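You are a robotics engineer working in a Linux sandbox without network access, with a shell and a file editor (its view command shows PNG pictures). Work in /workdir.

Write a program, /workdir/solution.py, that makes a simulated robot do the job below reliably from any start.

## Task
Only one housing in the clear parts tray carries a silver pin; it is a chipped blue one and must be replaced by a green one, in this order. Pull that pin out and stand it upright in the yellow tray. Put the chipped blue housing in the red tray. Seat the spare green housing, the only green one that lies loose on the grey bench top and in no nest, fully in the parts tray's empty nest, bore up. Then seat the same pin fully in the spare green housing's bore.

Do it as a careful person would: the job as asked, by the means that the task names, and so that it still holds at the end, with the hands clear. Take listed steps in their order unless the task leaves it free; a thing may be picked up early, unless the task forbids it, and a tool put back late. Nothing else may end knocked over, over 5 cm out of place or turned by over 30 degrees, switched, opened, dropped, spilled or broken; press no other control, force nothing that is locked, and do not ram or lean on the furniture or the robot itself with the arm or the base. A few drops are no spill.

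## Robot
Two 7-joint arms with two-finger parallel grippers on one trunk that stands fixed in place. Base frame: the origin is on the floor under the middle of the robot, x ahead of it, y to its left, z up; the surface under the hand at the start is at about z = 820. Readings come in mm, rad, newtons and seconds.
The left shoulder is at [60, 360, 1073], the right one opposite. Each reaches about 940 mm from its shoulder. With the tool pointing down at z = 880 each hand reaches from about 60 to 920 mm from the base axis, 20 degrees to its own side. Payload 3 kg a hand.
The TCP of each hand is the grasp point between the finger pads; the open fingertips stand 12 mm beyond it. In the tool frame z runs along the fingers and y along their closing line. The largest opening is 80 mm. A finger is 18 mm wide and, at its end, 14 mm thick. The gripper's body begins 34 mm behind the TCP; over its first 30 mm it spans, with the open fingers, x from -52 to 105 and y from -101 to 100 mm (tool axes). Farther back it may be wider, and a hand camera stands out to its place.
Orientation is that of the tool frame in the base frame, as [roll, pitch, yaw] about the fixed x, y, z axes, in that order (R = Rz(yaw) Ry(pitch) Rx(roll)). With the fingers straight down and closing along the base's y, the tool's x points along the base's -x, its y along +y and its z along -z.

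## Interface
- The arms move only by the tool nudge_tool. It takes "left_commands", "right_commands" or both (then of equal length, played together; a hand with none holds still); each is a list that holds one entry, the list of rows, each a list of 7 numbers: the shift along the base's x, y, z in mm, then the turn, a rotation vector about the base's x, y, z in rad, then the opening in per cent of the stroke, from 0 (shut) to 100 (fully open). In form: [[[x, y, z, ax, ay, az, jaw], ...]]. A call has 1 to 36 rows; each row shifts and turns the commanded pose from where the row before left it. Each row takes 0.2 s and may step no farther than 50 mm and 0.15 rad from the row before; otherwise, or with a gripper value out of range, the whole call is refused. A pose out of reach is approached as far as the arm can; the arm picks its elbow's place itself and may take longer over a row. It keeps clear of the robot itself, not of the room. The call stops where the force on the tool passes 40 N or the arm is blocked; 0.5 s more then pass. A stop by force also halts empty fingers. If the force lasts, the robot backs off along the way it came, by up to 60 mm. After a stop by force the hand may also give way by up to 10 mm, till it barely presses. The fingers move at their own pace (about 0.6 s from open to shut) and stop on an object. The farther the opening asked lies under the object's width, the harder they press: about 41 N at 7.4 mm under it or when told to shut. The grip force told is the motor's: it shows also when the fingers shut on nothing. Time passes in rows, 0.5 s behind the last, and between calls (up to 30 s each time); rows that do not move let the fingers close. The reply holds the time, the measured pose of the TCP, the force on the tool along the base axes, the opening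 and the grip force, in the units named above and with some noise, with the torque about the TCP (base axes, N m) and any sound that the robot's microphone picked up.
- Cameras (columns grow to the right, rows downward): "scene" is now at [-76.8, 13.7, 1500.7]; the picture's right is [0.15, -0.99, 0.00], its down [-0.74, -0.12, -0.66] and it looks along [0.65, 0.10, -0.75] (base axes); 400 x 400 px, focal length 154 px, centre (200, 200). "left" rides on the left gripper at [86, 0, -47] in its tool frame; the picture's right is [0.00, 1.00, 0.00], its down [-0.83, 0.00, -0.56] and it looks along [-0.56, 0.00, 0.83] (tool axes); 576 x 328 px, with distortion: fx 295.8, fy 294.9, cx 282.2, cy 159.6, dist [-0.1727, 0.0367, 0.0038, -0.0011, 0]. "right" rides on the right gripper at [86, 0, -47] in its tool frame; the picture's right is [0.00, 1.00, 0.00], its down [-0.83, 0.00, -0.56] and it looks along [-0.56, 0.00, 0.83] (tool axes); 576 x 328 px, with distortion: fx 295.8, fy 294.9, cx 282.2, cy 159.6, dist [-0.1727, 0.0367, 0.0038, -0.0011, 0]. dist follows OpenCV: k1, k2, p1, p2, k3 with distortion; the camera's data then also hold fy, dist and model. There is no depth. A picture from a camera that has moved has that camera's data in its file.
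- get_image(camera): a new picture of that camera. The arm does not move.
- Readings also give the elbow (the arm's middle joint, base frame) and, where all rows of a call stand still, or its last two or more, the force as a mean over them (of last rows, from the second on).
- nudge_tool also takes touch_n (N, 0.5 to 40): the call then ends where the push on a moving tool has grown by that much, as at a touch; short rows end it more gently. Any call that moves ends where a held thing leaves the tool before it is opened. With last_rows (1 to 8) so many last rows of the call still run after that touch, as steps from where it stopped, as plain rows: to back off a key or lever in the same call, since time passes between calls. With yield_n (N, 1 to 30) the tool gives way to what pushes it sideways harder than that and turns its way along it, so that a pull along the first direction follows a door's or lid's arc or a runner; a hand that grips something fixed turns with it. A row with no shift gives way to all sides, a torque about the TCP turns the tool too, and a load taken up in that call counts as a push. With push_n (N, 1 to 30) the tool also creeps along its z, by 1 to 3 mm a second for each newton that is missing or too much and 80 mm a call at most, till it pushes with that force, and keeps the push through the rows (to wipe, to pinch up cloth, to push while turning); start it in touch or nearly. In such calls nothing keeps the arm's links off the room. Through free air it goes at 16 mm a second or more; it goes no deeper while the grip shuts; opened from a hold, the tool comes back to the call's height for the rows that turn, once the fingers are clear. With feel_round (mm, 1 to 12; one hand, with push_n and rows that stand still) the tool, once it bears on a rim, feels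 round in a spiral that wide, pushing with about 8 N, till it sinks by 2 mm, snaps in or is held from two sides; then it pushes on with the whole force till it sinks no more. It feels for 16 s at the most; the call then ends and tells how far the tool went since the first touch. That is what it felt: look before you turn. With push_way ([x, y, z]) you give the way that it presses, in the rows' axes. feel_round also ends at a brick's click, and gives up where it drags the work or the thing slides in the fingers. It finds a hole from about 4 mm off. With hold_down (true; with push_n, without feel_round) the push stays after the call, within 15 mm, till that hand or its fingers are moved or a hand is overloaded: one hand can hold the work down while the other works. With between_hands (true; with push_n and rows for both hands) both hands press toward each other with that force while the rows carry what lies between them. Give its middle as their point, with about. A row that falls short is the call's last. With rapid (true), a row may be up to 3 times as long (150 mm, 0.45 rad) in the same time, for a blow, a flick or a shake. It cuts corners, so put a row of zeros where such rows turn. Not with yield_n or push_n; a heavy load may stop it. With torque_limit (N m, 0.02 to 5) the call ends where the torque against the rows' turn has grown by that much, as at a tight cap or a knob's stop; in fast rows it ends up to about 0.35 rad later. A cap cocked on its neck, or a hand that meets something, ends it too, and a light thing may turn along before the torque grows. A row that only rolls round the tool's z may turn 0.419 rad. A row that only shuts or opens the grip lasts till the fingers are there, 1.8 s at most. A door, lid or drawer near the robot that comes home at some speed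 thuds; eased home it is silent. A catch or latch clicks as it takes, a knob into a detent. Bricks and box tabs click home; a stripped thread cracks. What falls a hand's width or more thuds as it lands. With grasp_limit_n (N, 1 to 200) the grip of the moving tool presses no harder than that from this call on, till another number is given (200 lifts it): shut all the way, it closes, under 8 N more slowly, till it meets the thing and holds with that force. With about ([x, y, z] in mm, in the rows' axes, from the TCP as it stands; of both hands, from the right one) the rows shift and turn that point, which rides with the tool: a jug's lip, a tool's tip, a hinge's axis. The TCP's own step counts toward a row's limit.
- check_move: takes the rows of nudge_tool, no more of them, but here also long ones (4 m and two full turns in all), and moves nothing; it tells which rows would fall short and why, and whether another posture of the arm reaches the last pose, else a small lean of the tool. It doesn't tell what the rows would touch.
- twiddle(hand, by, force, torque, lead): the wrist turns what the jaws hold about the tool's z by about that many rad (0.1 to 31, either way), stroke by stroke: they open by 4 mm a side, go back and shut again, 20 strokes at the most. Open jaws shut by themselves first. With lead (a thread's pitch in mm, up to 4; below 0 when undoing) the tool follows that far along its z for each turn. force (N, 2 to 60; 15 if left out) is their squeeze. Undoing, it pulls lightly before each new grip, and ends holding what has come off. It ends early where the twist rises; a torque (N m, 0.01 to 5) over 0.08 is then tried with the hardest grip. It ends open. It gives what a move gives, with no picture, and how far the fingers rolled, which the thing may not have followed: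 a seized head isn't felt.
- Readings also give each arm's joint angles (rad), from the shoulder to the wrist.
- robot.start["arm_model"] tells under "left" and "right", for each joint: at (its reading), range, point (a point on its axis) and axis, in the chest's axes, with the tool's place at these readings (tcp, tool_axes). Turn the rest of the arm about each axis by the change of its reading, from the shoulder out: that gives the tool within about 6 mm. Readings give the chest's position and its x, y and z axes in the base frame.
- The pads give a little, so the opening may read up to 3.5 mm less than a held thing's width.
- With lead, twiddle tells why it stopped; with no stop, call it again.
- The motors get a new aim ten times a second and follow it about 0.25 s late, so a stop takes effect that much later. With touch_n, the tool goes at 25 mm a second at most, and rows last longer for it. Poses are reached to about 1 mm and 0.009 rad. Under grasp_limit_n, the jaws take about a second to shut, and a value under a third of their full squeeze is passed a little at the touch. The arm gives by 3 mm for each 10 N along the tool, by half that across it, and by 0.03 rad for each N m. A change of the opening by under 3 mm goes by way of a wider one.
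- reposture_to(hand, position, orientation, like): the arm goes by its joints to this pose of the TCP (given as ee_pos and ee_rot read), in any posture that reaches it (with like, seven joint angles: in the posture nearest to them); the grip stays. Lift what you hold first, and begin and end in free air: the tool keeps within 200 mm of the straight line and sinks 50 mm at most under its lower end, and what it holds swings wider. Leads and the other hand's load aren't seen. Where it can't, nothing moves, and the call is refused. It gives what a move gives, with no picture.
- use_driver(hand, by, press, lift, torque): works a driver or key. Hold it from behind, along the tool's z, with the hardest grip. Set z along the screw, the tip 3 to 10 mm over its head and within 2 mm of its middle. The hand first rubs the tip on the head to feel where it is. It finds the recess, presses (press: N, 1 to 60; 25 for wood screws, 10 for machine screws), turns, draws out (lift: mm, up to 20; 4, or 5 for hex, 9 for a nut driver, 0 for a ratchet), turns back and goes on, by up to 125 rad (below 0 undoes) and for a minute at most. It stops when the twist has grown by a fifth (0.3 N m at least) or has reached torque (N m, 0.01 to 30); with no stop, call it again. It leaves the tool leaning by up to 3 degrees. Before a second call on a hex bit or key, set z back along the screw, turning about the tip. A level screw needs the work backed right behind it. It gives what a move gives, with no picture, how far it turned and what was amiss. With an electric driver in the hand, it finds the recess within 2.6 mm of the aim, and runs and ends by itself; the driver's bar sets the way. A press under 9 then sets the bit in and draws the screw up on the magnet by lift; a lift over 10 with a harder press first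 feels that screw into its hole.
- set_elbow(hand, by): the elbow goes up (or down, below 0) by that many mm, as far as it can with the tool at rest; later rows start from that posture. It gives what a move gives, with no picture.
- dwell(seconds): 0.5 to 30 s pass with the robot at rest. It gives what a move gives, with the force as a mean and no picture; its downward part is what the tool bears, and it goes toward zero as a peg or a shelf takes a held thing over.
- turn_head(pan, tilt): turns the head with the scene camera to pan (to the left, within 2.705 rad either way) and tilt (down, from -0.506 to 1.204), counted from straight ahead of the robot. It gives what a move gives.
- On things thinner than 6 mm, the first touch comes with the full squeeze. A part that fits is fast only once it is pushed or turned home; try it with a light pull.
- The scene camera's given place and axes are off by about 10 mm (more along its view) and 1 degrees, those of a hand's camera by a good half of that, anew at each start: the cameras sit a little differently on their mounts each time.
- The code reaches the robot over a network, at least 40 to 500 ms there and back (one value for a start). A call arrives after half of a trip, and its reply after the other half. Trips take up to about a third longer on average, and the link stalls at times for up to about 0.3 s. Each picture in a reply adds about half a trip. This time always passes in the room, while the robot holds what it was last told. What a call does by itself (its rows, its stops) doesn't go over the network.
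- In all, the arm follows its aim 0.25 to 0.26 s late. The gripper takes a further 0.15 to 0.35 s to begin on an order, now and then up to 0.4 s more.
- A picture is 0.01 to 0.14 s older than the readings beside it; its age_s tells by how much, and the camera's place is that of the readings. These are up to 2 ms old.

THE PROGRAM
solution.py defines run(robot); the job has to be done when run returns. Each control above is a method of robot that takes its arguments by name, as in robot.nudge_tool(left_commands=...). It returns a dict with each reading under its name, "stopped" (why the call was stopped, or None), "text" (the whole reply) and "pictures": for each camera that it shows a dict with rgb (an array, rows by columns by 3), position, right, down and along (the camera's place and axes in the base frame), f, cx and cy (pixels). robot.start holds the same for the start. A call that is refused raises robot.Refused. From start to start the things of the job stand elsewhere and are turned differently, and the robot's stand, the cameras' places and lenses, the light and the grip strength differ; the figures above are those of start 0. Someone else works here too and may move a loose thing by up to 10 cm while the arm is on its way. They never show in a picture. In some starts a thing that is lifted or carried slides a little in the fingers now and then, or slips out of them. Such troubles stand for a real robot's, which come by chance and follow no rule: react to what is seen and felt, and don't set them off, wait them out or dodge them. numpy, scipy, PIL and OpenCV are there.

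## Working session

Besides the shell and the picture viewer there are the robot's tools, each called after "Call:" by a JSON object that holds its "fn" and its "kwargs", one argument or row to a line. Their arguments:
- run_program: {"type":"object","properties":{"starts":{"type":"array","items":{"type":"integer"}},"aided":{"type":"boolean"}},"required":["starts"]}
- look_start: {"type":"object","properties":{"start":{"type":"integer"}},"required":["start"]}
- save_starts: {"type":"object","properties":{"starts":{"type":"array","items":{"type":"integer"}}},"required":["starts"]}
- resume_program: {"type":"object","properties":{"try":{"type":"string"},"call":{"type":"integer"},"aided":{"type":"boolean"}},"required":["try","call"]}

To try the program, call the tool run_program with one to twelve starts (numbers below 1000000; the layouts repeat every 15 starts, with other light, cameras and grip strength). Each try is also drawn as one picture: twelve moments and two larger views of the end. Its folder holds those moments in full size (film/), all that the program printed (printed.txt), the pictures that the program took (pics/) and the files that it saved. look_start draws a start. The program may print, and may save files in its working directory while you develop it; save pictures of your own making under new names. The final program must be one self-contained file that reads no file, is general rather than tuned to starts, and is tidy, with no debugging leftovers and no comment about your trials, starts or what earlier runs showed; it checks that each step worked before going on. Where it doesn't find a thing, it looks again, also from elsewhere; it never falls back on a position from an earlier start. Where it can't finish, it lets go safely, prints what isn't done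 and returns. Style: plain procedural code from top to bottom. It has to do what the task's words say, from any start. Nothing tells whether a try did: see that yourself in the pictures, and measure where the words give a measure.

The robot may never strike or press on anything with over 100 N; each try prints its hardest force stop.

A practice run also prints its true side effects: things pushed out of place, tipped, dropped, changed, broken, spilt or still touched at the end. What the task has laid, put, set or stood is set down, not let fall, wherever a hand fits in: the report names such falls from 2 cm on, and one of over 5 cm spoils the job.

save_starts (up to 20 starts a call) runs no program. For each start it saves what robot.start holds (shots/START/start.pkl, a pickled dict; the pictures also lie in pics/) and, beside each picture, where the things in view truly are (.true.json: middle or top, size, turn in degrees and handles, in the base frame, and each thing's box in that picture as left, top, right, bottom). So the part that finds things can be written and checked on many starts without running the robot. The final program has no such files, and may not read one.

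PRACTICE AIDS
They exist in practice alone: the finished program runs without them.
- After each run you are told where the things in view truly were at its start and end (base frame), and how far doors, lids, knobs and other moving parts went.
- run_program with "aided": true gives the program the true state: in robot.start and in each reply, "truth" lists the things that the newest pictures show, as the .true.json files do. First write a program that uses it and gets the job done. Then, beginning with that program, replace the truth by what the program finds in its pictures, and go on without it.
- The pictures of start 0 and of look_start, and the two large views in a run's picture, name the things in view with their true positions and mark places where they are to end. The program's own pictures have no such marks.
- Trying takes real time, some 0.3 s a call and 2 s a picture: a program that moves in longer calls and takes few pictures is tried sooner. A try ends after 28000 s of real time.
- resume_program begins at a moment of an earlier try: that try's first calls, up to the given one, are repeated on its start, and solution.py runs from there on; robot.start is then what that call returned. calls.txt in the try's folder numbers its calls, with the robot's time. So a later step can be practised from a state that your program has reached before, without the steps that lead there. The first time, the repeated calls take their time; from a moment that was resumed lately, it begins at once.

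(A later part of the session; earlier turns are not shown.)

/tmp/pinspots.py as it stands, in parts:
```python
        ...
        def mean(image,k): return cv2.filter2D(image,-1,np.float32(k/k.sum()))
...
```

Call:
{"fn": "run_program", "kwargs": {
  "starts": [136,137,138,139,140,141,142,143,144,145,146,147]
}}

```text
start 136: the program ran to its end; ended at 243 s after 132 calls; force stops 0; side effects: none; picture: runs/037_start136/film.png
truly, at the start (base frame, mm): short aluminium pin middle [871.0, 79.0, 911.0], turned -90.0 degrees; hold tray top [590.0, 95.0, 822.0], turned -90.0 degrees; chipped bearing housing middle [871.0, 79.0, 898.0], turned -90.0 degrees; reject tray middle [590.0, -185.0, 837.0], turned -90.0 degrees; spare bearing housing middle [350.0, 176.0, 830.0], turned -42.0 degrees; middle left green nest top [871.0, 79.0, 887.0], turned -90.0 degrees; bore top [350.0, 176.0, 820.0], turned -22.0 degrees; beacon switch middle [555.0, 322.0, 880.0], turned to 90.0 degrees (shut 0.0, open 90.0); camera switch middle [555.0, 375.0, 880.0], turned to 90.0 degrees (shut 0.0, open 90.0); recipe dial middle [555.0, 267.0, 880.0], turned to -45.0 degrees (shut -45.0, open 45.0); inspect button middle [555.0, 212.0, 880.0], slid to -0.0 (shut 0.0, open 4.0); aluminium pin middle [533.0, -299.0, 853.0], turned -90.0 degrees; aluminium pin middle [637.0, -299.0, 853.0], turned -90.0 degrees; pass tray middle [590.0, -45.0, 837.0], turned -90.0 degrees; aluminium pin middle [585.0, -351.0, 853.0], turned -90.0 degrees; bearing housing middle [772.0, -186.0, 898.0], turned -91.0 degrees
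truly, at the end (base frame, mm): short aluminium pin middle [871.0, 78.0, 911.0], turned -90.0 degrees; hold tray top [590.0, 95.0, 822.0], turned -90.0 degrees; chipped bearing housing middle [589.0, -187.0, 835.0], turned -125.0 degrees; reject tray middle [590.0, -185.0, 837.0], turned -90.0 degrees; spare bearing housing middle [871.0, 78.0, 897.0], turned 90.0 degrees; middle left green nest top [871.0, 79.0, 887.0], turned -90.0 degrees; bore top [871.0, 78.0, 887.0], turned 110.0 degrees; camera data plug middle [540.0, -533.0, 877.0], turned 90.0 degrees; laptop power plug middle [540.0, -447.0, 865.0], turned 90.0 degrees; aluminium pin middle [585.0, -351.0, 853.0], turned -90.0 degrees; aluminium pin middle [533.0, -299.0, 853.0], turned -90.0 degrees; pin block middle [585.0, -325.0, 832.0], turned 0.0 degrees; laptop middle [719.0, -767.0, 973.0], turned -122.0 degrees; aluminium pin middle [637.0, -299.0, 853.0], turned -90.0 degrees
truly, parts that move: beacon switch turns from 0 (shut) to 90 (open) degrees: 90 at the start, 90 to 90 on the way, 90 at the end; camera switch turns from 0 (shut) to 90 (open) degrees: 90 at the start, 90 to 90 on the way, 90 at the end; recipe dial turns from -45 (shut) to 45 (open) degrees: -45 at the start, -45 to -45 on the way, -45 at the end; inspect button slides from 0 (shut) to 4 (open) mm: -0 at the start, -0 to -0 on the way, -0 at the end
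The job is done.

start 137: the program ran to its end; ended at 263 s after 151 calls; force stops 0; side effects: none; picture: runs/037_start137/film.png
truly, at the start (base frame, mm): short aluminium pin middle [871.0, 129.0, 911.0], turned -90.0 degrees; hold tray top [590.0, 145.0, 822.0], turned -90.0 degrees; chipped bearing housing middle [871.0, 129.0, 898.0], turned -90.0 degrees; reject tray middle [590.0, -135.0, 837.0], turned -90.0 degrees; spare bearing housing middle [378.0, 95.0, 830.0], turned -67.0 degrees; middle left green nest top [871.0, 129.0, 887.0], turned -90.0 degrees; bore top [378.0, 95.0, 820.0], turned -47.0 degrees; recipe dial middle [555.0, 317.0, 880.0], turned to -45.0 degrees (shut -45.0, open 45.0); inspect button middle [555.0, 262.0, 880.0], slid to -0.0 (shut 0.0, open 4.0); beacon switch middle [555.0, 372.0, 880.0], turned to 90.0 degrees (shut 0.0, open 90.0); aluminium pin middle [637.0, -249.0, 853.0], turned -90.0 degrees; aluminium pin middle [533.0, -249.0, 853.0], turned -90.0 degrees; aluminium pin middle [585.0, -301.0, 853.0], turned -90.0 degrees; camera switch middle [555.0, 425.0, 880.0], turned to 90.0 degrees (shut 0.0, open 90.0); bearing housing middle [772.0, -218.0, 898.0], turned -90.0 degrees; pin block middle [585.0, -275.0, 832.0], turned 0.0 degrees
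truly, at the end (base frame, mm): short aluminium pin middle [869.0, 126.0, 911.0], turned -90.0 degrees; hold tray top [590.0, 145.0, 822.0], turned -90.0 degrees; chipped bearing housing middle [589.0, -135.0, 835.0], turned -125.0 degrees; reject tray middle [590.0, -135.0, 837.0], turned -90.0 degrees; spare bearing housing middle [869.0, 127.0, 897.0], turned -90.0 degrees; middle left green nest top [871.0, 129.0, 887.0], turned -90.0 degrees; bore top [869.0, 127.0, 887.0], turned -70.0 degrees; camera data plug middle [540.0, -483.0, 877.0], turned 90.0 degrees; camera switch middle [555.0, 425.0, 880.0], turned to 90.0 degrees (shut 0.0, open 90.0); laptop power plug middle [540.0, -397.0, 865.0], turned 90.0 degrees; beacon switch middle [555.0, 372.0, 880.0], turned to 90.0 degrees (shut 0.0, open 90.0); recipe dial middle [555.0, 317.0, 880.0], turned to -45.0 degrees (shut -45.0, open 45.0); laptop middle [719.0, -717.0, 973.0], turned -122.0 degrees; inspect button middle [555.0, 262.0, 880.0], slid to -0.0 (shut 0.0, open 4.0); aluminium pin middle [585.0, -301.0, 853.0], turned -90.0 degrees; aluminium pin middle [533.0, -249.0, 853.0], turned -90.0 degrees
truly, parts that move: recipe dial turns from -45 (shut) to 45 (open) degrees: -45 at the start, -45 to -45 on the way, -45 at the end; inspect button slides from 0 (shut) to 4 (open) mm: -0 at the start, -0 to -0 on the way, -0 at the end; beacon switch turns from 0 (shut) to 90 (open) degrees: 90 at the start, 90 to 90 on the way, 90 at the end; camera switch turns from 0 (shut) to 90 (open) degrees: 90 at the start, 90 to 90 on the way, 90 at the end
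The job is done.

start 138: the program ran to its end; ended at 209 s after 135 calls; force stops 0; side effects: none; picture: runs/037_start138/film.png
truly, at the start (base frame, mm): short aluminium pin middle [871.0, -71.0, 911.0], turned -90.0 degrees; hold tray top [400.0, 3.0, 822.0], turned -164.0 degrees; chipped bearing housing middle [871.0, -71.0, 898.0], turned -90.0 degrees; reject tray middle [590.0, -335.0, 837.0], turned -90.0 degrees; spare bearing housing middle [350.0, -228.0, 830.0], turned -118.0 degrees; middle left green nest top [871.0, -71.0, 887.0], turned -90.0 degrees; bore top [350.0, -228.0, 820.0], turned -98.0 degrees; aluminium pin middle [533.0, -449.0, 853.0], turned -90.0 degrees; aluminium pin middle [637.0, -449.0, 853.0], turned -90.0 degrees; aluminium pin middle [585.0, -501.0, 853.0], turned -90.0 degrees; pin block middle [585.0, -475.0, 832.0], turned 0.0 degrees; inspect button middle [555.0, 62.0, 880.0], slid to -0.0 (shut 0.0, open 4.0); recipe dial middle [555.0, 117.0, 880.0], turned to -45.0 degrees (shut -45.0, open 45.0); bearing housing middle [772.0, -418.0, 898.0], turned -90.0 degrees; laptop power plug middle [540.0, -597.0, 865.0], turned 90.0 degrees; bearing housing middle [772.0, -336.0, 898.0], turned -91.0 degrees
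truly, at the end (base frame, mm): short aluminium pin middle [869.0, -69.0, 911.0], turned -89.0 degrees; hold tray top [400.0, 3.0, 822.0], turned -164.0 degrees; chipped bearing housing middle [589.0, -334.0, 835.0], turned -159.0 degrees; reject tray middle [590.0, -335.0, 837.0], turned -90.0 degrees; spare bearing housing middle [869.0, -69.0, 897.0], turned 90.0 degrees; middle left green nest top [871.0, -71.0, 887.0], turned -90.0 degrees; bore top [869.0, -69.0, 887.0], turned 110.0 degrees; laptop power plug middle [540.0, -597.0, 865.0], turned 90.0 degrees; camera data plug middle [540.0, -683.0, 877.0], turned 90.0 degrees; aluminium pin middle [533.0, -449.0, 853.0], turned -90.0 degrees; aluminium pin middle [585.0, -501.0, 853.0], turned -90.0 degrees; pin block middle [585.0, -475.0, 832.0], turned 0.0 degrees; aluminium pin middle [637.0, -449.0, 853.0], turned -90.0 degrees; camera switch middle [555.0, 225.0, 880.0], turned to 90.0 degrees (shut 0.0, open 90.0); bearing housing middle [772.0, -498.0, 898.0], turned -90.0 degrees
truly, parts that move: inspect button slides from 0 (shut) to 4 (open) mm: -0 at the start, -0 to -0 on the way, -0 at the end; recipe dial turns from -45 (shut) to 45 (open) degrees: -45 at the start, -45 to -45 on the way, -45 at the end; beacon switch turns from 0 (shut) to 90 (open) degrees: 90 at the start, 90 to 90 on the way, 90 at the end; camera switch turns from 0 (shut) to 90 (open) degrees: 90 at the start, 90 to 90 on the way, 90 at the end
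The job is done.

start 139: the program ran to its end; ended at 228 s after 138 calls; force stops 0; side effects: none; picture: runs/037_start139/film.png
truly, at the start (base frame, mm): short aluminium pin middle [871.0, 129.0, 911.0], turned -90.0 degrees; hold tray top [590.0, 145.0, 822.0], turned -90.0 degrees; chipped bearing housing middle [871.0, 129.0, 898.0], turned -90.0 degrees; reject tray middle [590.0, -135.0, 837.0], turned -90.0 degrees; spare bearing housing middle [302.0, -97.0, 830.0], turned -77.0 degrees; middle left green nest top [871.0, 129.0, 887.0], turned -90.0 degrees; bore top [302.0, -97.0, 820.0], turned -57.0 degrees; inspect button middle [555.0, 262.0, 880.0], slid to -0.0 (shut 0.0, open 4.0); recipe dial middle [555.0, 317.0, 880.0], turned to -45.0 degrees (shut -45.0, open 45.0); bearing housing middle [772.0, -298.0, 898.0], turned -90.0 degrees; aluminium pin middle [637.0, -249.0, 853.0], turned -90.0 degrees; aluminium pin middle [585.0, -301.0, 853.0], turned -90.0 degrees; beacon switch middle [555.0, 372.0, 880.0], turned to 90.0 degrees (shut 0.0, open 90.0); bearing housing middle [772.0, -218.0, 898.0], turned -90.0 degrees; aluminium pin middle [533.0, -249.0, 853.0], turned -90.0 degrees; laptop power plug middle [540.0, -397.0, 865.0], turned 90.0 degrees
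truly, at the end (base frame, mm): short aluminium pin middle [870.0, 130.0, 911.0], turned -91.0 degrees; hold tray top [590.0, 145.0, 822.0], turned -90.0 degrees; chipped bearing housing middle [592.0, -135.0, 835.0], turned -126.0 degrees; reject tray middle [590.0, -135.0, 837.0], turned -90.0 degrees; spare bearing housing middle [871.0, 129.0, 897.0], turned -90.0 degrees; middle left green nest top [871.0, 129.0, 887.0], turned -90.0 degrees; bore top [871.0, 129.0, 887.0], turned -70.0 degrees; camera data plug middle [540.0, -483.0, 877.0], turned 90.0 degrees; camera switch middle [555.0, 425.0, 880.0], turned to 90.0 degrees (shut 0.0, open 90.0); laptop power plug middle [540.0, -397.0, 865.0], turned 90.0 degrees; laptop middle [719.0, -717.0, 973.0], turned -122.0 degrees; aluminium pin middle [585.0, -301.0, 853.0], turned -90.0 degrees; aluminium pin middle [533.0, -249.0, 853.0], turned -90.0 degrees; pin block middle [585.0, -275.0, 832.0], turned 0.0 degrees
truly, parts that move: inspect button slides from 0 (shut) to 4 (open) mm: -0 at the start, -0 to -0 on the way, -0 at the end; recipe dial turns from -45 (shut) to 45 (open) degrees: -45 at the start, -45 to -45 on the way, -45 at the end; beacon switch turns from 0 (shut) to 90 (open) degrees: 90 at the start, 90 to 90 on the way, 90 at the end; camera switch turns from 0 (shut) to 90 (open) degrees: 90 at the start, 90 to 90 on the way, 90 at the end
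The job is done.

start 140: the program ran to its end; ended at 308 s after 160 calls; force stops 0; side effects: none; picture: runs/037_start140/film.png
truly, at the start (base frame, mm): short aluminium pin middle [871.0, 129.0, 911.0], turned -90.0 degrees; hold tray top [395.0, 208.0, 822.0], turned -44.0 degrees; chipped bearing housing middle [871.0, 129.0, 898.0], turned -90.0 degrees; reject tray middle [590.0, -135.0, 837.0], turned -90.0 degrees; spare bearing housing middle [438.0, -27.0, 830.0], turned 84.0 degrees; middle left green nest top [871.0, 129.0, 887.0], turned -90.0 degrees; bore top [438.0, -27.0, 820.0], turned 104.0 degrees; recipe dial middle [555.0, 317.0, 880.0], turned to -45.0 degrees (shut -45.0, open 45.0); inspect button middle [555.0, 262.0, 880.0], slid to -0.0 (shut 0.0, open 4.0); beacon switch middle [555.0, 372.0, 880.0], turned to 90.0 degrees (shut 0.0, open 90.0); camera switch middle [555.0, 425.0, 880.0], turned to 90.0 degrees (shut 0.0, open 90.0); aluminium pin middle [533.0, -249.0, 853.0], turned -90.0 degrees; aluminium pin middle [585.0, -301.0, 853.0], turned -90.0 degrees; aluminium pin middle [637.0, -249.0, 853.0], turned -90.0 degrees; hold tray middle [395.0, 208.0, 837.0], turned -44.0 degrees; pin block middle [585.0, -275.0, 832.0], turned 0.0 degrees
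truly, at the end (base frame, mm): short aluminium pin middle [871.0, 130.0, 911.0], turned -90.0 degrees; hold tray top [395.0, 208.0, 822.0], turned -44.0 degrees; chipped bearing housing middle [589.0, -134.0, 835.0], turned -124.0 degrees; reject tray middle [590.0, -135.0, 837.0], turned -90.0 degrees; spare bearing housing middle [871.0, 130.0, 897.0], turned 90.0 degrees; middle left green nest top [871.0, 129.0, 887.0], turned -90.0 degrees; bore top [871.0, 130.0, 887.0], turned 110.0 degrees; camera data plug middle [540.0, -483.0, 877.0], turned 90.0 degrees; laptop power plug middle [540.0, -397.0, 865.0], turned 90.0 degrees; laptop middle [719.0, -717.0, 973.0], turned -122.0 degrees; aluminium pin middle [585.0, -301.0, 853.0], turned -90.0 degrees; aluminium pin middle [533.0, -249.0, 853.0], turned -90.0 degrees; pin block middle [585.0, -275.0, 832.0], turned 0.0 degrees; hold tray middle [395.0, 208.0, 837.0], turned -44.0 degrees
truly, parts that move: recipe dial turns from -45 (shut) to 45 (open) degrees: -45 at the start, -45 to -45 on the way, -45 at the end; inspect button slides from 0 (shut) to 4 (open) mm: -0 at the start, -0 to -0 on the way, -0 at the end; beacon switch turns from 0 (shut) to 90 (open) degrees: 90 at the start, 90 to 90 on the way, 90 at the end; camera switch turns from 0 (shut) to 90 (open) degrees: 90 at the start, 90 to 90 on the way, 90 at the end
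seating the spare housing in the nest: the spare housing is no longer where it was
The job is done.

start 141: the program ran to its end; ended at 313 s after 178 calls; force stops 0; side effects: none; picture: runs/037_start141/film.png
truly, at the start (base frame, mm): short aluminium pin middle [871.0, 129.0, 911.0], turned -90.0 degrees; hold tray top [590.0, 145.0, 822.0], turned -90.0 degrees; chipped bearing housing middle [871.0, 129.0, 898.0], turned -90.0 degrees; reject tray middle [616.0, -139.0, 837.0], turned -88.0 degrees; spare bearing housing middle [374.0, 155.0, 830.0], turned -51.0 degrees; middle left green nest top [871.0, 129.0, 887.0], turned -90.0 degrees; bore top [374.0, 155.0, 820.0], turned -31.0 degrees; bearing housing middle [772.0, -218.0, 898.0], turned -90.0 degrees; aluminium pin middle [637.0, -249.0, 853.0], turned -90.0 degrees; bearing housing middle [772.0, -136.0, 898.0], turned -91.0 degrees; recipe dial middle [555.0, 317.0, 880.0], turned to -45.0 degrees (shut -45.0, open 45.0); bearing housing middle [772.0, -298.0, 898.0], turned -90.0 degrees; aluminium pin middle [533.0, -249.0, 853.0], turned -90.0 degrees; beacon switch middle [555.0, 372.0, 880.0], turned to 90.0 degrees (shut 0.0, open 90.0); aluminium pin middle [585.0, -301.0, 853.0], turned -90.0 degrees; inspect button middle [555.0, 262.0, 880.0], slid to -0.0 (shut 0.0, open 4.0)
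truly, at the end (base frame, mm): short aluminium pin middle [871.0, 129.0, 911.0], turned -98.0 degrees; hold tray top [590.0, 145.0, 822.0], turned -90.0 degrees; chipped bearing housing middle [616.0, -140.0, 835.0], turned -124.0 degrees; reject tray middle [616.0, -139.0, 837.0], turned -88.0 degrees; spare bearing housing middle [871.0, 129.0, 897.0], turned -90.0 degrees; middle left green nest top [871.0, 129.0, 887.0], turned -90.0 degrees; bore top [871.0, 129.0, 887.0], turned -70.0 degrees; camera data plug middle [540.0, -483.0, 877.0], turned 90.0 degrees; camera switch middle [555.0, 425.0, 880.0], turned to 90.0 degrees (shut 0.0, open 90.0); laptop power plug middle [540.0, -397.0, 865.0], turned 90.0 degrees; beacon switch middle [555.0, 372.0, 880.0], turned to 90.0 degrees (shut 0.0, open 90.0); recipe dial middle [555.0, 317.0, 880.0], turned to -45.0 degrees (shut -45.0, open 45.0); laptop middle [719.0, -717.0, 973.0], turned -122.0 degrees; aluminium pin middle [585.0, -301.0, 853.0], turned -90.0 degrees; aluminium pin middle [533.0, -249.0, 853.0], turned -90.0 degrees; pin block middle [585.0, -275.0, 832.0], turned 0.0 degrees
truly, parts that move: recipe dial turns from -45 (shut) to 45 (open) degrees: -45 at the start, -45 to -45 on the way, -45 at the end; beacon switch turns from 0 (shut) to 90 (open) degrees: 90 at the start, 90 to 90 on the way, 90 at the end; inspect button slides from 0 (shut) to 4 (open) mm: -0 at the start, -0 to -0 on the way, -0 at the end; camera switch turns from 0 (shut) to 90 (open) degrees: 90 at the start, 90 to 90 on the way, 90 at the end
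standing the pin in the yellow tray: the pin slipped out of the fingers
seating the spare housing in the nest: the spare housing is no longer where it was
The job is done.

start 142: the program ran to its end; ended at 221 s after 133 calls; force stops 0; side effects: none; picture: runs/037_start142/film.png
truly, at the start (base frame, mm): short aluminium pin middle [871.0, 129.0, 911.0], turned -90.0 degrees; hold tray top [590.0, 145.0, 822.0], turned -90.0 degrees; chipped bearing housing middle [871.0, 129.0, 898.0], turned -90.0 degrees; reject tray middle [590.0, -135.0, 837.0], turned -90.0 degrees; spare bearing housing middle [342.0, -19.0, 830.0], turned -51.0 degrees; middle left green nest top [871.0, 129.0, 887.0], turned -90.0 degrees; bore top [342.0, -19.0, 820.0], turned -31.0 degrees; inspect button middle [555.0, 262.0, 880.0], slid to -0.0 (shut 0.0, open 4.0); recipe dial middle [555.0, 317.0, 880.0], turned to -45.0 degrees (shut -45.0, open 45.0); aluminium pin middle [533.0, -249.0, 853.0], turned -90.0 degrees; aluminium pin middle [585.0, -301.0, 853.0], turned -90.0 degrees; beacon switch middle [555.0, 372.0, 880.0], turned to 90.0 degrees (shut 0.0, open 90.0); aluminium pin middle [637.0, -249.0, 853.0], turned -90.0 degrees; laptop power plug middle [540.0, -397.0, 865.0], turned 90.0 degrees; bearing housing middle [772.0, -218.0, 898.0], turned -90.0 degrees; pin block middle [585.0, -275.0, 832.0], turned 0.0 degrees
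truly, at the end (base frame, mm): short aluminium pin middle [871.0, 128.0, 911.0], turned -91.0 degrees; hold tray top [590.0, 145.0, 822.0], turned -90.0 degrees; chipped bearing housing middle [590.0, -135.0, 835.0], turned -124.0 degrees; reject tray middle [590.0, -135.0, 837.0], turned -90.0 degrees; spare bearing housing middle [871.0, 127.0, 897.0], turned -91.0 degrees; middle left green nest top [871.0, 129.0, 887.0], turned -90.0 degrees; bore top [871.0, 127.0, 887.0], turned -71.0 degrees; camera data plug middle [540.0, -483.0, 877.0], turned 90.0 degrees; camera switch middle [555.0, 425.0, 880.0], turned to 90.0 degrees (shut 0.0, open 90.0); laptop power plug middle [540.0, -397.0, 865.0], turned 90.0 degrees; recipe dial middle [555.0, 317.0, 880.0], turned to -45.0 degrees (shut -45.0, open 45.0); laptop middle [719.0, -717.0, 973.0], turned -122.0 degrees; inspect button middle [555.0, 262.0, 880.0], slid to -0.0 (shut 0.0, open 4.0); aluminium pin middle [585.0, -301.0, 853.0], turned -90.0 degrees; aluminium pin middle [533.0, -249.0, 853.0], turned -90.0 degrees; pin block middle [585.0, -275.0, 832.0], turned 0.0 degrees
truly, parts that move: inspect button slides from 0 (shut) to 4 (open) mm: -0 at the start, -0 to -0 on the way, -0 at the end; recipe dial turns from -45 (shut) to 45 (open) degrees: -45 at the start, -45 to -45 on the way, -45 at the end; beacon switch turns from 0 (shut) to 90 (open) degrees: 90 at the start, 90 to 90 on the way, 90 at the end; camera switch turns from 0 (shut) to 90 (open) degrees: 90 at the start, 90 to 90 on the way, 90 at the end
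The job is done.

start 143: the program ran to its end; ended at 206 s after 132 calls; force stops 0; side effects: none; picture: runs/037_start143/film.png
truly, at the start (base frame, mm): short aluminium pin middle [871.0, 179.0, 911.0], turned -90.0 degrees; hold tray top [590.0, 195.0, 822.0], turned -90.0 degrees; chipped bearing housing middle [871.0, 179.0, 898.0], turned -90.0 degrees; reject tray middle [590.0, -85.0, 837.0], turned -90.0 degrees; spare bearing housing middle [422.0, -103.0, 830.0], turned 7.0 degrees; middle left green nest top [871.0, 179.0, 887.0], turned -90.0 degrees; bore top [422.0, -103.0, 820.0], turned 27.0 degrees; inspect button middle [555.0, 312.0, 880.0], slid to -0.0 (shut 0.0, open 4.0); recipe dial middle [555.0, 367.0, 880.0], turned to -45.0 degrees (shut -45.0, open 45.0); aluminium pin middle [533.0, -199.0, 853.0], turned -90.0 degrees; aluminium pin middle [585.0, -251.0, 853.0], turned -90.0 degrees; aluminium pin middle [637.0, -199.0, 853.0], turned -90.0 degrees; laptop power plug middle [540.0, -347.0, 865.0], turned 90.0 degrees; beacon switch middle [555.0, 422.0, 880.0], turned to 90.0 degrees (shut 0.0, open 90.0); pin block middle [585.0, -225.0, 832.0], turned 0.0 degrees; hold tray middle [590.0, 195.0, 837.0], turned -90.0 degrees
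truly, at the end (base frame, mm): short aluminium pin middle [871.0, 180.0, 911.0], turned -90.0 degrees; hold tray top [590.0, 195.0, 822.0], turned -90.0 degrees; chipped bearing housing middle [589.0, -84.0, 835.0], turned -127.0 degrees; reject tray middle [590.0, -85.0, 837.0], turned -90.0 degrees; spare bearing housing middle [871.0, 179.0, 897.0], turned -91.0 degrees; middle left green nest top [871.0, 179.0, 887.0], turned -90.0 degrees; bore top [871.0, 179.0, 887.0], turned -71.0 degrees; camera data plug middle [540.0, -433.0, 877.0], turned 90.0 degrees; laptop power plug middle [540.0, -347.0, 865.0], turned 90.0 degrees; laptop middle [719.0, -667.0, 973.0], turned -122.0 degrees; aluminium pin middle [585.0, -251.0, 853.0], turned -90.0 degrees
truly, parts that move: inspect button slides from 0 (shut) to 4 (open) mm: -0 at the start, -0 to -0 on the way, -0 at the end; recipe dial turns from -45 (shut) to 45 (open) degrees: -45 at the start, -45 to -45 on the way, -45 at the end; beacon switch turns from 0 (shut) to 90 (open) degrees: 90 at the start, 90 to 90 on the way, 90 at the end; camera switch turns from 0 (shut) to 90 (open) degrees: 90 at the start, 90 to 90 on the way, 90 at the end
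The job is done.

start 144: the program ran to its end; ended at 818 s after 510 calls; force stops 0; side effects: none; picture: runs/037_start144/film.png
truly, at the start (base frame, mm): short aluminium pin middle [871.0, 29.0, 911.0], turned -90.0 degrees; hold tray top [590.0, 45.0, 822.0], turned -90.0 degrees; chipped bearing housing middle [871.0, 29.0, 898.0], turned -90.0 degrees; reject tray middle [590.0, -235.0, 837.0], turned -90.0 degrees; spare bearing housing middle [246.0, 97.0, 830.0], turned 19.0 degrees; middle left green nest top [871.0, 29.0, 887.0], turned -90.0 degrees; bore top [246.0, 97.0, 820.0], turned 39.0 degrees; beacon switch middle [555.0, 272.0, 880.0], turned to 90.0 degrees (shut 0.0, open 90.0); camera switch middle [555.0, 325.0, 880.0], turned to 90.0 degrees (shut 0.0, open 90.0); recipe dial middle [555.0, 217.0, 880.0], turned to -45.0 degrees (shut -45.0, open 45.0); inspect button middle [555.0, 162.0, 880.0], slid to -0.0 (shut 0.0, open 4.0); aluminium pin middle [533.0, -349.0, 853.0], turned -90.0 degrees; pass tray middle [590.0, -95.0, 837.0], turned -90.0 degrees; bearing housing middle [772.0, -236.0, 898.0], turned -91.0 degrees; bearing housing middle [772.0, -131.0, 897.0], turned -90.0 degrees; aluminium pin middle [637.0, -349.0, 853.0], turned -90.0 degrees
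truly, at the end (base frame, mm): short aluminium pin middle [870.0, 29.0, 911.0], turned 81.0 degrees; hold tray top [592.0, 52.0, 822.0], turned -88.0 degrees; chipped bearing housing middle [590.0, -238.0, 835.0], turned -124.0 degrees; reject tray middle [590.0, -235.0, 837.0], turned -90.0 degrees; spare bearing housing middle [870.0, 29.0, 897.0], turned -92.0 degrees; middle left green nest top [871.0, 29.0, 887.0], turned -90.0 degrees; bore top [870.0, 29.0, 887.0], turned -72.0 degrees; camera data plug middle [540.0, -583.0, 877.0], turned 90.0 degrees; laptop power plug middle [540.0, -497.0, 865.0], turned 90.0 degrees; aluminium pin middle [585.0, -401.0, 853.0], turned -90.0 degrees; aluminium pin middle [533.0, -349.0, 853.0], turned -90.0 degrees; pin block middle [585.0, -375.0, 832.0], turned 0.0 degrees; aluminium pin middle [637.0, -349.0, 853.0], turned -90.0 degrees; recipe dial middle [555.0, 217.0, 880.0], turned to -45.0 degrees (shut -45.0, open 45.0)
truly, parts that move: beacon switch turns from 0 (shut) to 90 (open) degrees: 90 at the start, 90 to 90 on the way, 90 at the end; camera switch turns from 0 (shut) to 90 (open) degrees: 90 at the start, 90 to 90 on the way, 90 at the end; recipe dial turns from -45 (shut) to 45 (open) degrees: -45 at the start, -45 to -45 on the way, -45 at the end; inspect button slides from 0 (shut) to 4 (open) mm: -0 at the start, -0 to -0 on the way, -0 at the end
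standing the pin in the yellow tray: the pin slipped out of the fingers
standing the pin in the yellow tray: the pin slipped out of the fingers
standing the pin in the yellow tray: the pin slipped out of the fingers
seating the pin in the spare housing: the pin slipped out of the fingers
seating the pin in the spare housing: the pin slipped out of the fingers
seating the pin in the spare housing: the pin did not come down onto the bench
seating the pin in the spare housing: the pin slipped out of the fingers
seating the pin in the spare housing: the pin slipped out of the fingers
The job is done.

start 145: the program ran to its end; ended at 290 s after 187 calls; force stops 0; side effects: none; picture: runs/037_start145/film.png
truly, at the start (base frame, mm): short aluminium pin middle [871.0, 129.0, 911.0], turned -90.0 degrees; hold tray top [590.0, 145.0, 822.0], turned -90.0 degrees; chipped bearing housing middle [871.0, 129.0, 898.0], turned -90.0 degrees; reject tray middle [590.0, -135.0, 837.0], turned -90.0 degrees; spare bearing housing middle [280.0, 219.0, 830.0], turned 127.0 degrees; middle left green nest top [871.0, 129.0, 887.0], turned -90.0 degrees; bore top [280.0, 219.0, 820.0], turned 147.0 degrees; aluminium pin middle [533.0, -249.0, 853.0], turned -90.0 degrees; inspect button middle [555.0, 262.0, 880.0], slid to -0.0 (shut 0.0, open 4.0); recipe dial middle [555.0, 317.0, 880.0], turned to -45.0 degrees (shut -45.0, open 45.0); aluminium pin middle [637.0, -249.0, 853.0], turned -90.0 degrees; aluminium pin middle [585.0, -301.0, 853.0], turned -90.0 degrees; beacon switch middle [555.0, 372.0, 880.0], turned to 90.0 degrees (shut 0.0, open 90.0); pin block middle [585.0, -275.0, 832.0], turned 0.0 degrees; camera switch middle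 [555.0, 425.0, 880.0], turned to 90.0 degrees (shut 0.0, open 90.0); laptop power plug middle [540.0, -397.0, 865.0], turned 90.0 degrees
truly, at the end (base frame, mm): short aluminium pin middle [870.0, 129.0, 911.0], turned -95.0 degrees; hold tray top [590.0, 145.0, 822.0], turned -90.0 degrees; chipped bearing housing middle [589.0, -134.0, 835.0], turned -125.0 degrees; reject tray middle [590.0, -135.0, 837.0], turned -90.0 degrees; spare bearing housing middle [870.0, 129.0, 897.0], turned -90.0 degrees; middle left green nest top [871.0, 129.0, 887.0], turned -90.0 degrees; bore top [870.0, 129.0, 887.0], turned -70.0 degrees; camera data plug middle [540.0, -483.0, 877.0], turned 90.0 degrees; laptop power plug middle [540.0, -397.0, 865.0], turned 90.0 degrees; laptop middle [719.0, -717.0, 973.0], turned -122.0 degrees; aluminium pin middle [585.0, -301.0, 853.0], turned -90.0 degrees; aluminium pin middle [533.0, -249.0, 853.0], turned -90.0 degrees; pin block middle [585.0, -275.0, 832.0], turned 0.0 degrees
truly, parts that move: inspect button slides from 0 (shut) to 4 (open) mm: -0 at the start, -0 to -0 on the way, -0 at the end; recipe dial turns from -45 (shut) to 45 (open) degrees: -45 at the start, -45 to -45 on the way, -45 at the end; beacon switch turns from 0 (shut) to 90 (open) degrees: 90 at the start, 90 to 90 on the way, 90 at the end; camera switch turns from 0 (shut) to 90 (open) degrees: 90 at the start, 90 to 90 on the way, 90 at the end
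standing the pin in the yellow tray: the pin slipped out of the fingers
seating the spare housing in the nest: the spare housing slipped out of the fingers
The job is done.

start 146: the program ran to its end; ended at 193 s after 133 calls; force stops 0; side effects: none; picture: runs/037_start146/film.png
truly, at the start (base frame, mm): short aluminium pin middle [871.0, 179.0, 911.0], turned -90.0 degrees; hold tray top [590.0, 195.0, 822.0], turned -90.0 degrees; chipped bearing housing middle [871.0, 179.0, 898.0], turned -90.0 degrees; reject tray middle [590.0, -85.0, 837.0], turned -90.0 degrees; spare bearing housing middle [339.0, -149.0, 830.0], turned 53.0 degrees; middle left green nest top [871.0, 179.0, 887.0], turned -90.0 degrees; bore top [339.0, -149.0, 820.0], turned 73.0 degrees; inspect button middle [555.0, 312.0, 880.0], slid to -0.0 (shut 0.0, open 4.0); aluminium pin middle [637.0, -199.0, 853.0], turned -90.0 degrees; bearing housing middle [772.0, -248.0, 898.0], turned -90.0 degrees; bearing housing middle [772.0, -168.0, 898.0], turned -90.0 degrees; aluminium pin middle [585.0, -251.0, 853.0], turned -90.0 degrees; recipe dial middle [555.0, 367.0, 880.0], turned to -45.0 degrees (shut -45.0, open 45.0); aluminium pin middle [533.0, -199.0, 853.0], turned -90.0 degrees; laptop power plug middle [540.0, -347.0, 865.0], turned 90.0 degrees; beacon switch middle [555.0, 422.0, 880.0], turned to 90.0 degrees (shut 0.0, open 90.0)
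truly, at the end (base frame, mm): short aluminium pin middle [872.0, 178.0, 911.0], turned -90.0 degrees; hold tray top [590.0, 195.0, 822.0], turned -90.0 degrees; chipped bearing housing middle [591.0, -83.0, 835.0], turned -127.0 degrees; reject tray middle [590.0, -85.0, 837.0], turned -90.0 degrees; spare bearing housing middle [872.0, 179.0, 897.0], turned 90.0 degrees; middle left green nest top [871.0, 179.0, 887.0], turned -90.0 degrees; bore top [872.0, 179.0, 887.0], turned 110.0 degrees; camera switch middle [555.0, 475.0, 880.0], turned to 90.0 degrees (shut 0.0, open 90.0); camera data plug middle [540.0, -433.0, 877.0], turned 90.0 degrees; laptop power plug middle [540.0, -347.0, 865.0], turned 90.0 degrees; laptop middle [719.0, -667.0, 973.0], turned -122.0 degrees; aluminium pin middle [585.0, -251.0, 853.0], turned -90.0 degrees
truly, parts that move: inspect button slides from 0 (shut) to 4 (open) mm: -0 at the start, -0 to -0 on the way, -0 at the end; recipe dial turns from -45 (shut) to 45 (open) degrees: -45 at the start, -45 to -45 on the way, -45 at the end; beacon switch turns from 0 (shut) to 90 (open) degrees: 90 at the start, 90 to 90 on the way, 90 at the end; camera switch turns from 0 (shut) to 90 (open) degrees: 90 at the start, 90 to 90 on the way, 90 at the end
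The job is done.

start 147: the program ran to its end; ended at 197 s after 141 calls; force stops 0; side effects: none; picture: runs/037_start147/film.png
truly, at the start (base frame, mm): short aluminium pin middle [871.0, 179.0, 911.0], turned -90.0 degrees; hold tray top [590.0, 195.0, 822.0], turned -90.0 degrees; chipped bearing housing middle [871.0, 179.0, 898.0], turned -90.0 degrees; reject tray middle [590.0, -85.0, 837.0], turned -90.0 degrees; spare bearing housing middle [369.0, 63.0, 830.0], turned 113.0 degrees; middle left green nest top [871.0, 179.0, 887.0], turned -90.0 degrees; bore top [369.0, 63.0, 820.0], turned 133.0 degrees; aluminium pin middle [637.0, -199.0, 853.0], turned -90.0 degrees; bearing housing middle [772.0, -168.0, 898.0], turned -90.0 degrees; recipe dial middle [555.0, 367.0, 880.0], turned to -45.0 degrees (shut -45.0, open 45.0); aluminium pin middle [533.0, -199.0, 853.0], turned -90.0 degrees; inspect button middle [555.0, 312.0, 880.0], slid to -0.0 (shut 0.0, open 4.0); bearing housing middle [772.0, -86.0, 898.0], turned -91.0 degrees; aluminium pin middle [585.0, -251.0, 853.0], turned -90.0 degrees; beacon switch middle [555.0, 422.0, 880.0], turned to 90.0 degrees (shut 0.0, open 90.0); bearing housing middle [772.0, -248.0, 898.0], turned -90.0 degrees
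truly, at the end (base frame, mm): short aluminium pin middle [872.0, 179.0, 911.0], turned -90.0 degrees; hold tray top [590.0, 195.0, 822.0], turned -90.0 degrees; chipped bearing housing middle [589.0, -86.0, 835.0], turned -127.0 degrees; reject tray middle [590.0, -85.0, 837.0], turned -90.0 degrees; spare bearing housing middle [871.0, 179.0, 897.0], turned 91.0 degrees; middle left green nest top [871.0, 179.0, 887.0], turned -90.0 degrees; bore top [871.0, 179.0, 887.0], turned 111.0 degrees; camera data plug middle [540.0, -433.0, 877.0], turned 90.0 degrees; laptop power plug middle [540.0, -347.0, 865.0], turned 90.0 degrees; laptop middle [719.0, -667.0, 973.0], turned -122.0 degrees; aluminium pin middle [585.0, -251.0, 853.0], turned -90.0 degrees
truly, parts that move: recipe dial turns from -45 (shut) to 45 (open) degrees: -45 at the start, -45 to -45 on the way, -45 at the end; inspect button slides from 0 (shut) to 4 (open) mm: -0 at the start, -0 to -0 on the way, -0 at the end; beacon switch turns from 0 (shut) to 90 (open) degrees: 90 at the start, 90 to 90 on the way, 90 at the end; camera switch turns from 0 (shut) to 90 (open) degrees: 90 at the start, 90 to 90 on the way, 90 at the end
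The job is done.
```

```bash
cd /workdir; cmp solution.py dev/solution_v6_final.py && echo same; ls runs/037_start144 runs/037_start144/pics | head -20; ls runs/037_start144/pics | wc -l; head -30 runs/037_start136/calls.txt | cut -c1-160; cat dev/fin.py
```

```text
same
runs/037_start144:
calls.txt
film
film.png
pics
printed.txt
solution.py

runs/037_start144/pics:
000_left.json
000_left.png
000_right.json
000_right.png
000_scene.json
000_scene.png
005_scene.json
005_scene.png
008_left.json
008_left.png
010_left.json
314
1 4.9 s nudge_tool
2 6.3 s turn_head
3 11.3 s nudge_tool
4 11.7 s get_image
5 17.7 s nudge_tool
6 18.0 s get_image
7 20.5 s nudge_tool
8 20.9 s get_image
9 23.3 s nudge_tool
10 23.6 s get_image
11 28.8 s nudge_tool
12 29.1 s get_image
13 31.6 s nudge_tool
14 31.9 s get_image
15 34.8 s nudge_tool
16 35.1 s get_image
17 38.7 s nudge_tool
18 39.0 s get_image
19 42.1 s nudge_tool
20 42.4 s get_image
21 45.6 s nudge_tool
22 46.0 s get_image
23 49.6 s nudge_tool
24 50.0 s get_image
25 51.2 s nudge_tool
26 53.0 s nudge_tool
27 53.3 s get_image
28 54.5 s nudge_tool
29 56.2 s nudge_tool
30 57.8 s nudge_tool
from off import *
import json
def fpics(d): return sorted(glob.glob(f'/workdir/runs/{d}/pics/*.png'),key=lambda f:int(f.split('/')[-1].split('_')[0]))
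def fload(f,m=np.zeros(6),opening=80.):
    j=json.load(open(f[:-4]+'.json')); j['rgb']=cv2.imread(f)[...,::-1].copy()
    v=make_view(j,m,None if 'scene' in f else opening,np.array([85.9,0,-47.5])); v['raw']=j['rgb']; return v
if __name__=='__main__':
    for f in fpics(sys.argv[1])[int(sys.argv[2]):int(sys.argv[3])]:
        j=json.load(open(f[:-4]+'.json'))
        ax=np.column_stack([j['right'],j['down'],j['along']]);t=ax@CAMERA_AXES.T;p=np.array(j['position'])-t@[85.9,0,-47.5]
        print(f.split('/')[-1],p.round(),'h%.0f l%.0f'%(np.degrees(np.arctan2(t[0,1],-t[1,1])),np.degrees(np.arctan2(t[2,0],-t[2,2]))))
```

View /workdir/runs/037_start144/film.png

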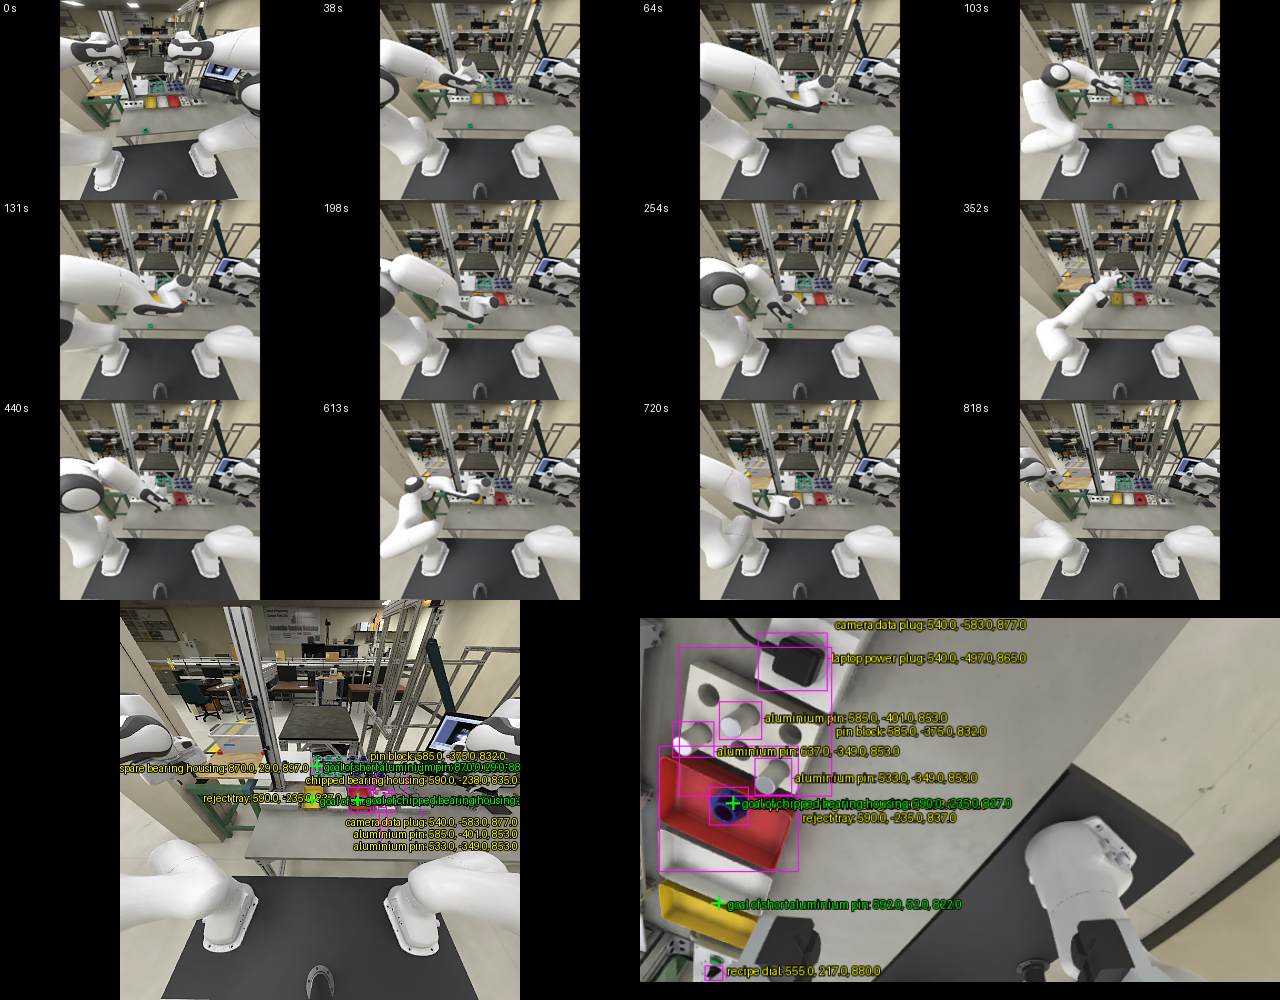

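```bash
cd /workdir/dev; cat > chk.py <<'EOF'
import glob,cv2,numpy as np,sys
run=sys.argv[1];A=[];B=[]
for d in sorted(glob.glob(f'/workdir/runs/{run}_start*')):
    fs=[f for f in sorted(glob.glob(d+'/pics/*.png'),key=lambda f:int(f.split('/')[-1].split('_')[0])) if 'scene' not in f]
    last=None
    for f in fs[2:]:
        im=cv2.imread(f);h,s,v=cv2.split(cv2.cvtColor(im,cv2.COLOR_BGR2HSV))
        yellow=((h>17)&(h<35)&(s>100)).mean();blue=((h>108)&(h<131)&(s>100))[230:,200:370].mean()
        if yellow>0.15: last=f
        if blue>0.2 and last and ((h>171)|(h<9))[s>100].sum()>15000: break
    for L,f in ((A,last),(B,fs[-1])):
        im=cv2.imread(f)[:,100:480].copy();cv2.putText(im,d[-3:]+' '+f.split('/')[-1],(3,16),0,.55,(255,0,255),2);L.append(im)
for L,n in ((A,'a'),(B,'b')): cv2.imwrite(f'/tmp/{n}.png',np.vstack([np.hstack(L[k:k+4]) for k in range(0,12,4)]))
EOF
python3 chk.py 037
```

```text
(no output)
```

View /tmp/a.png

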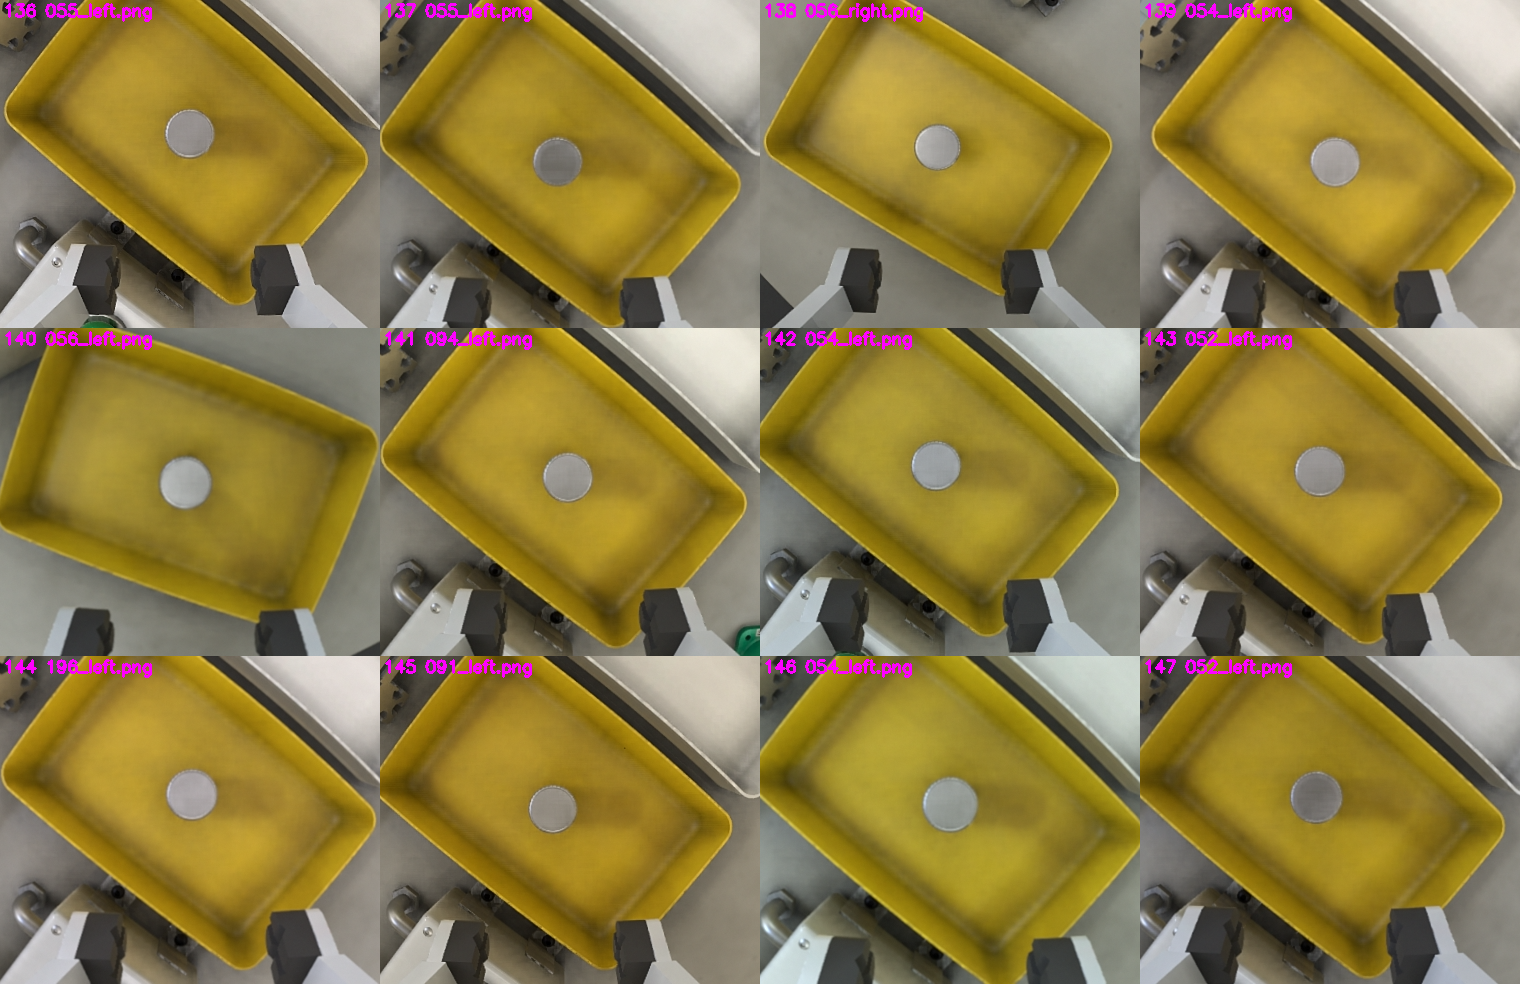

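View /tmp/b.png

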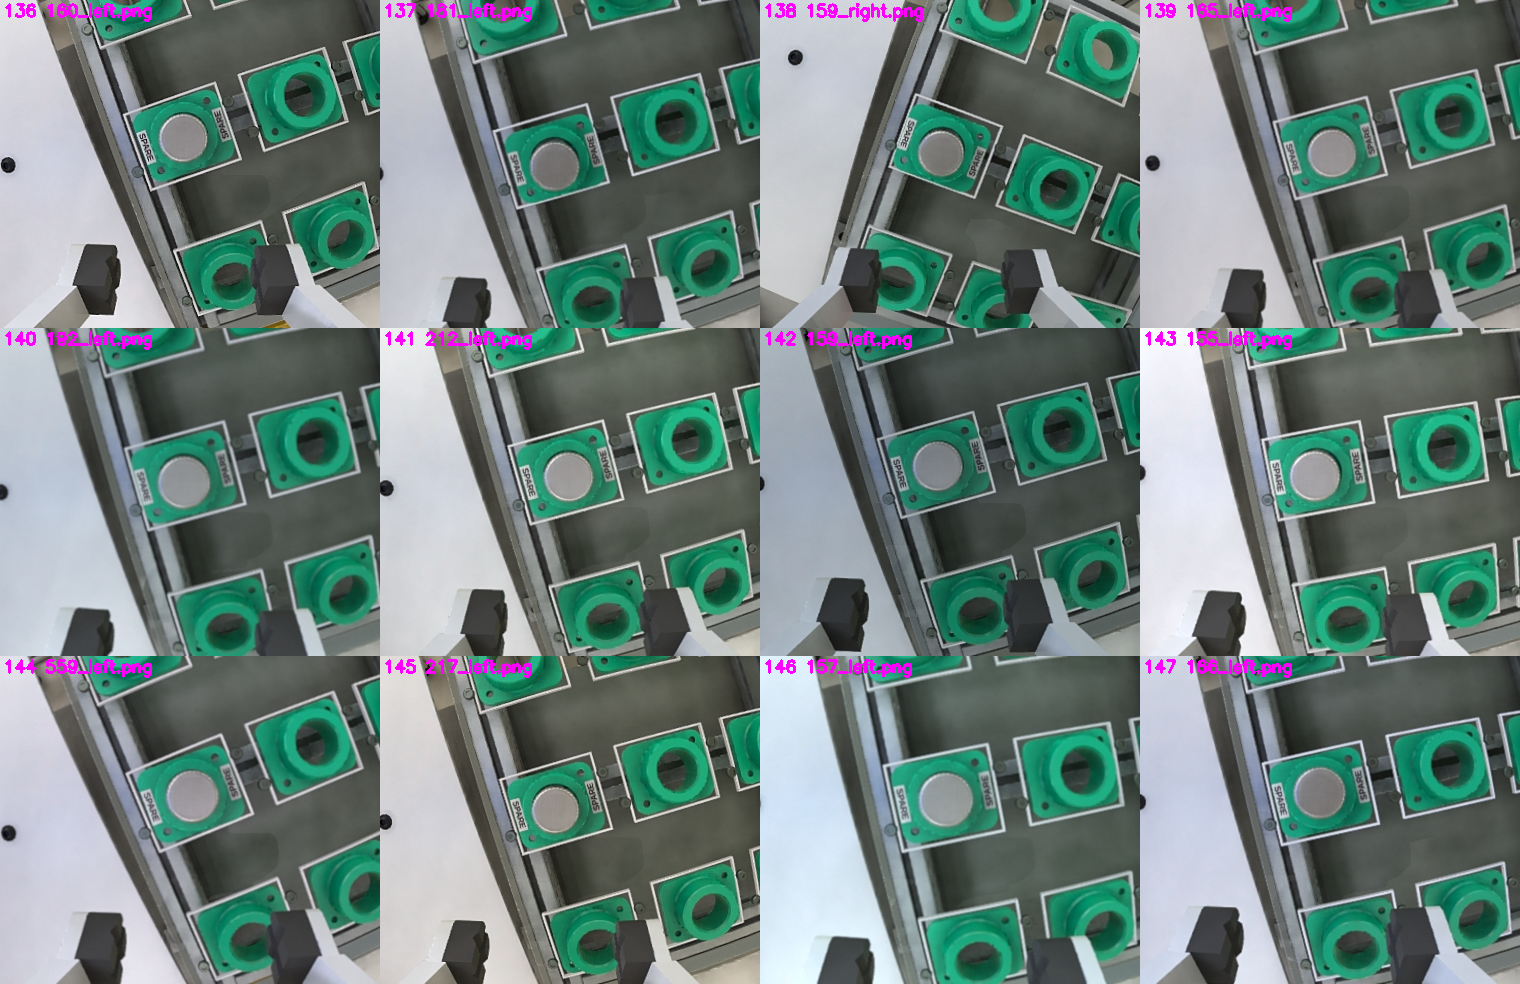

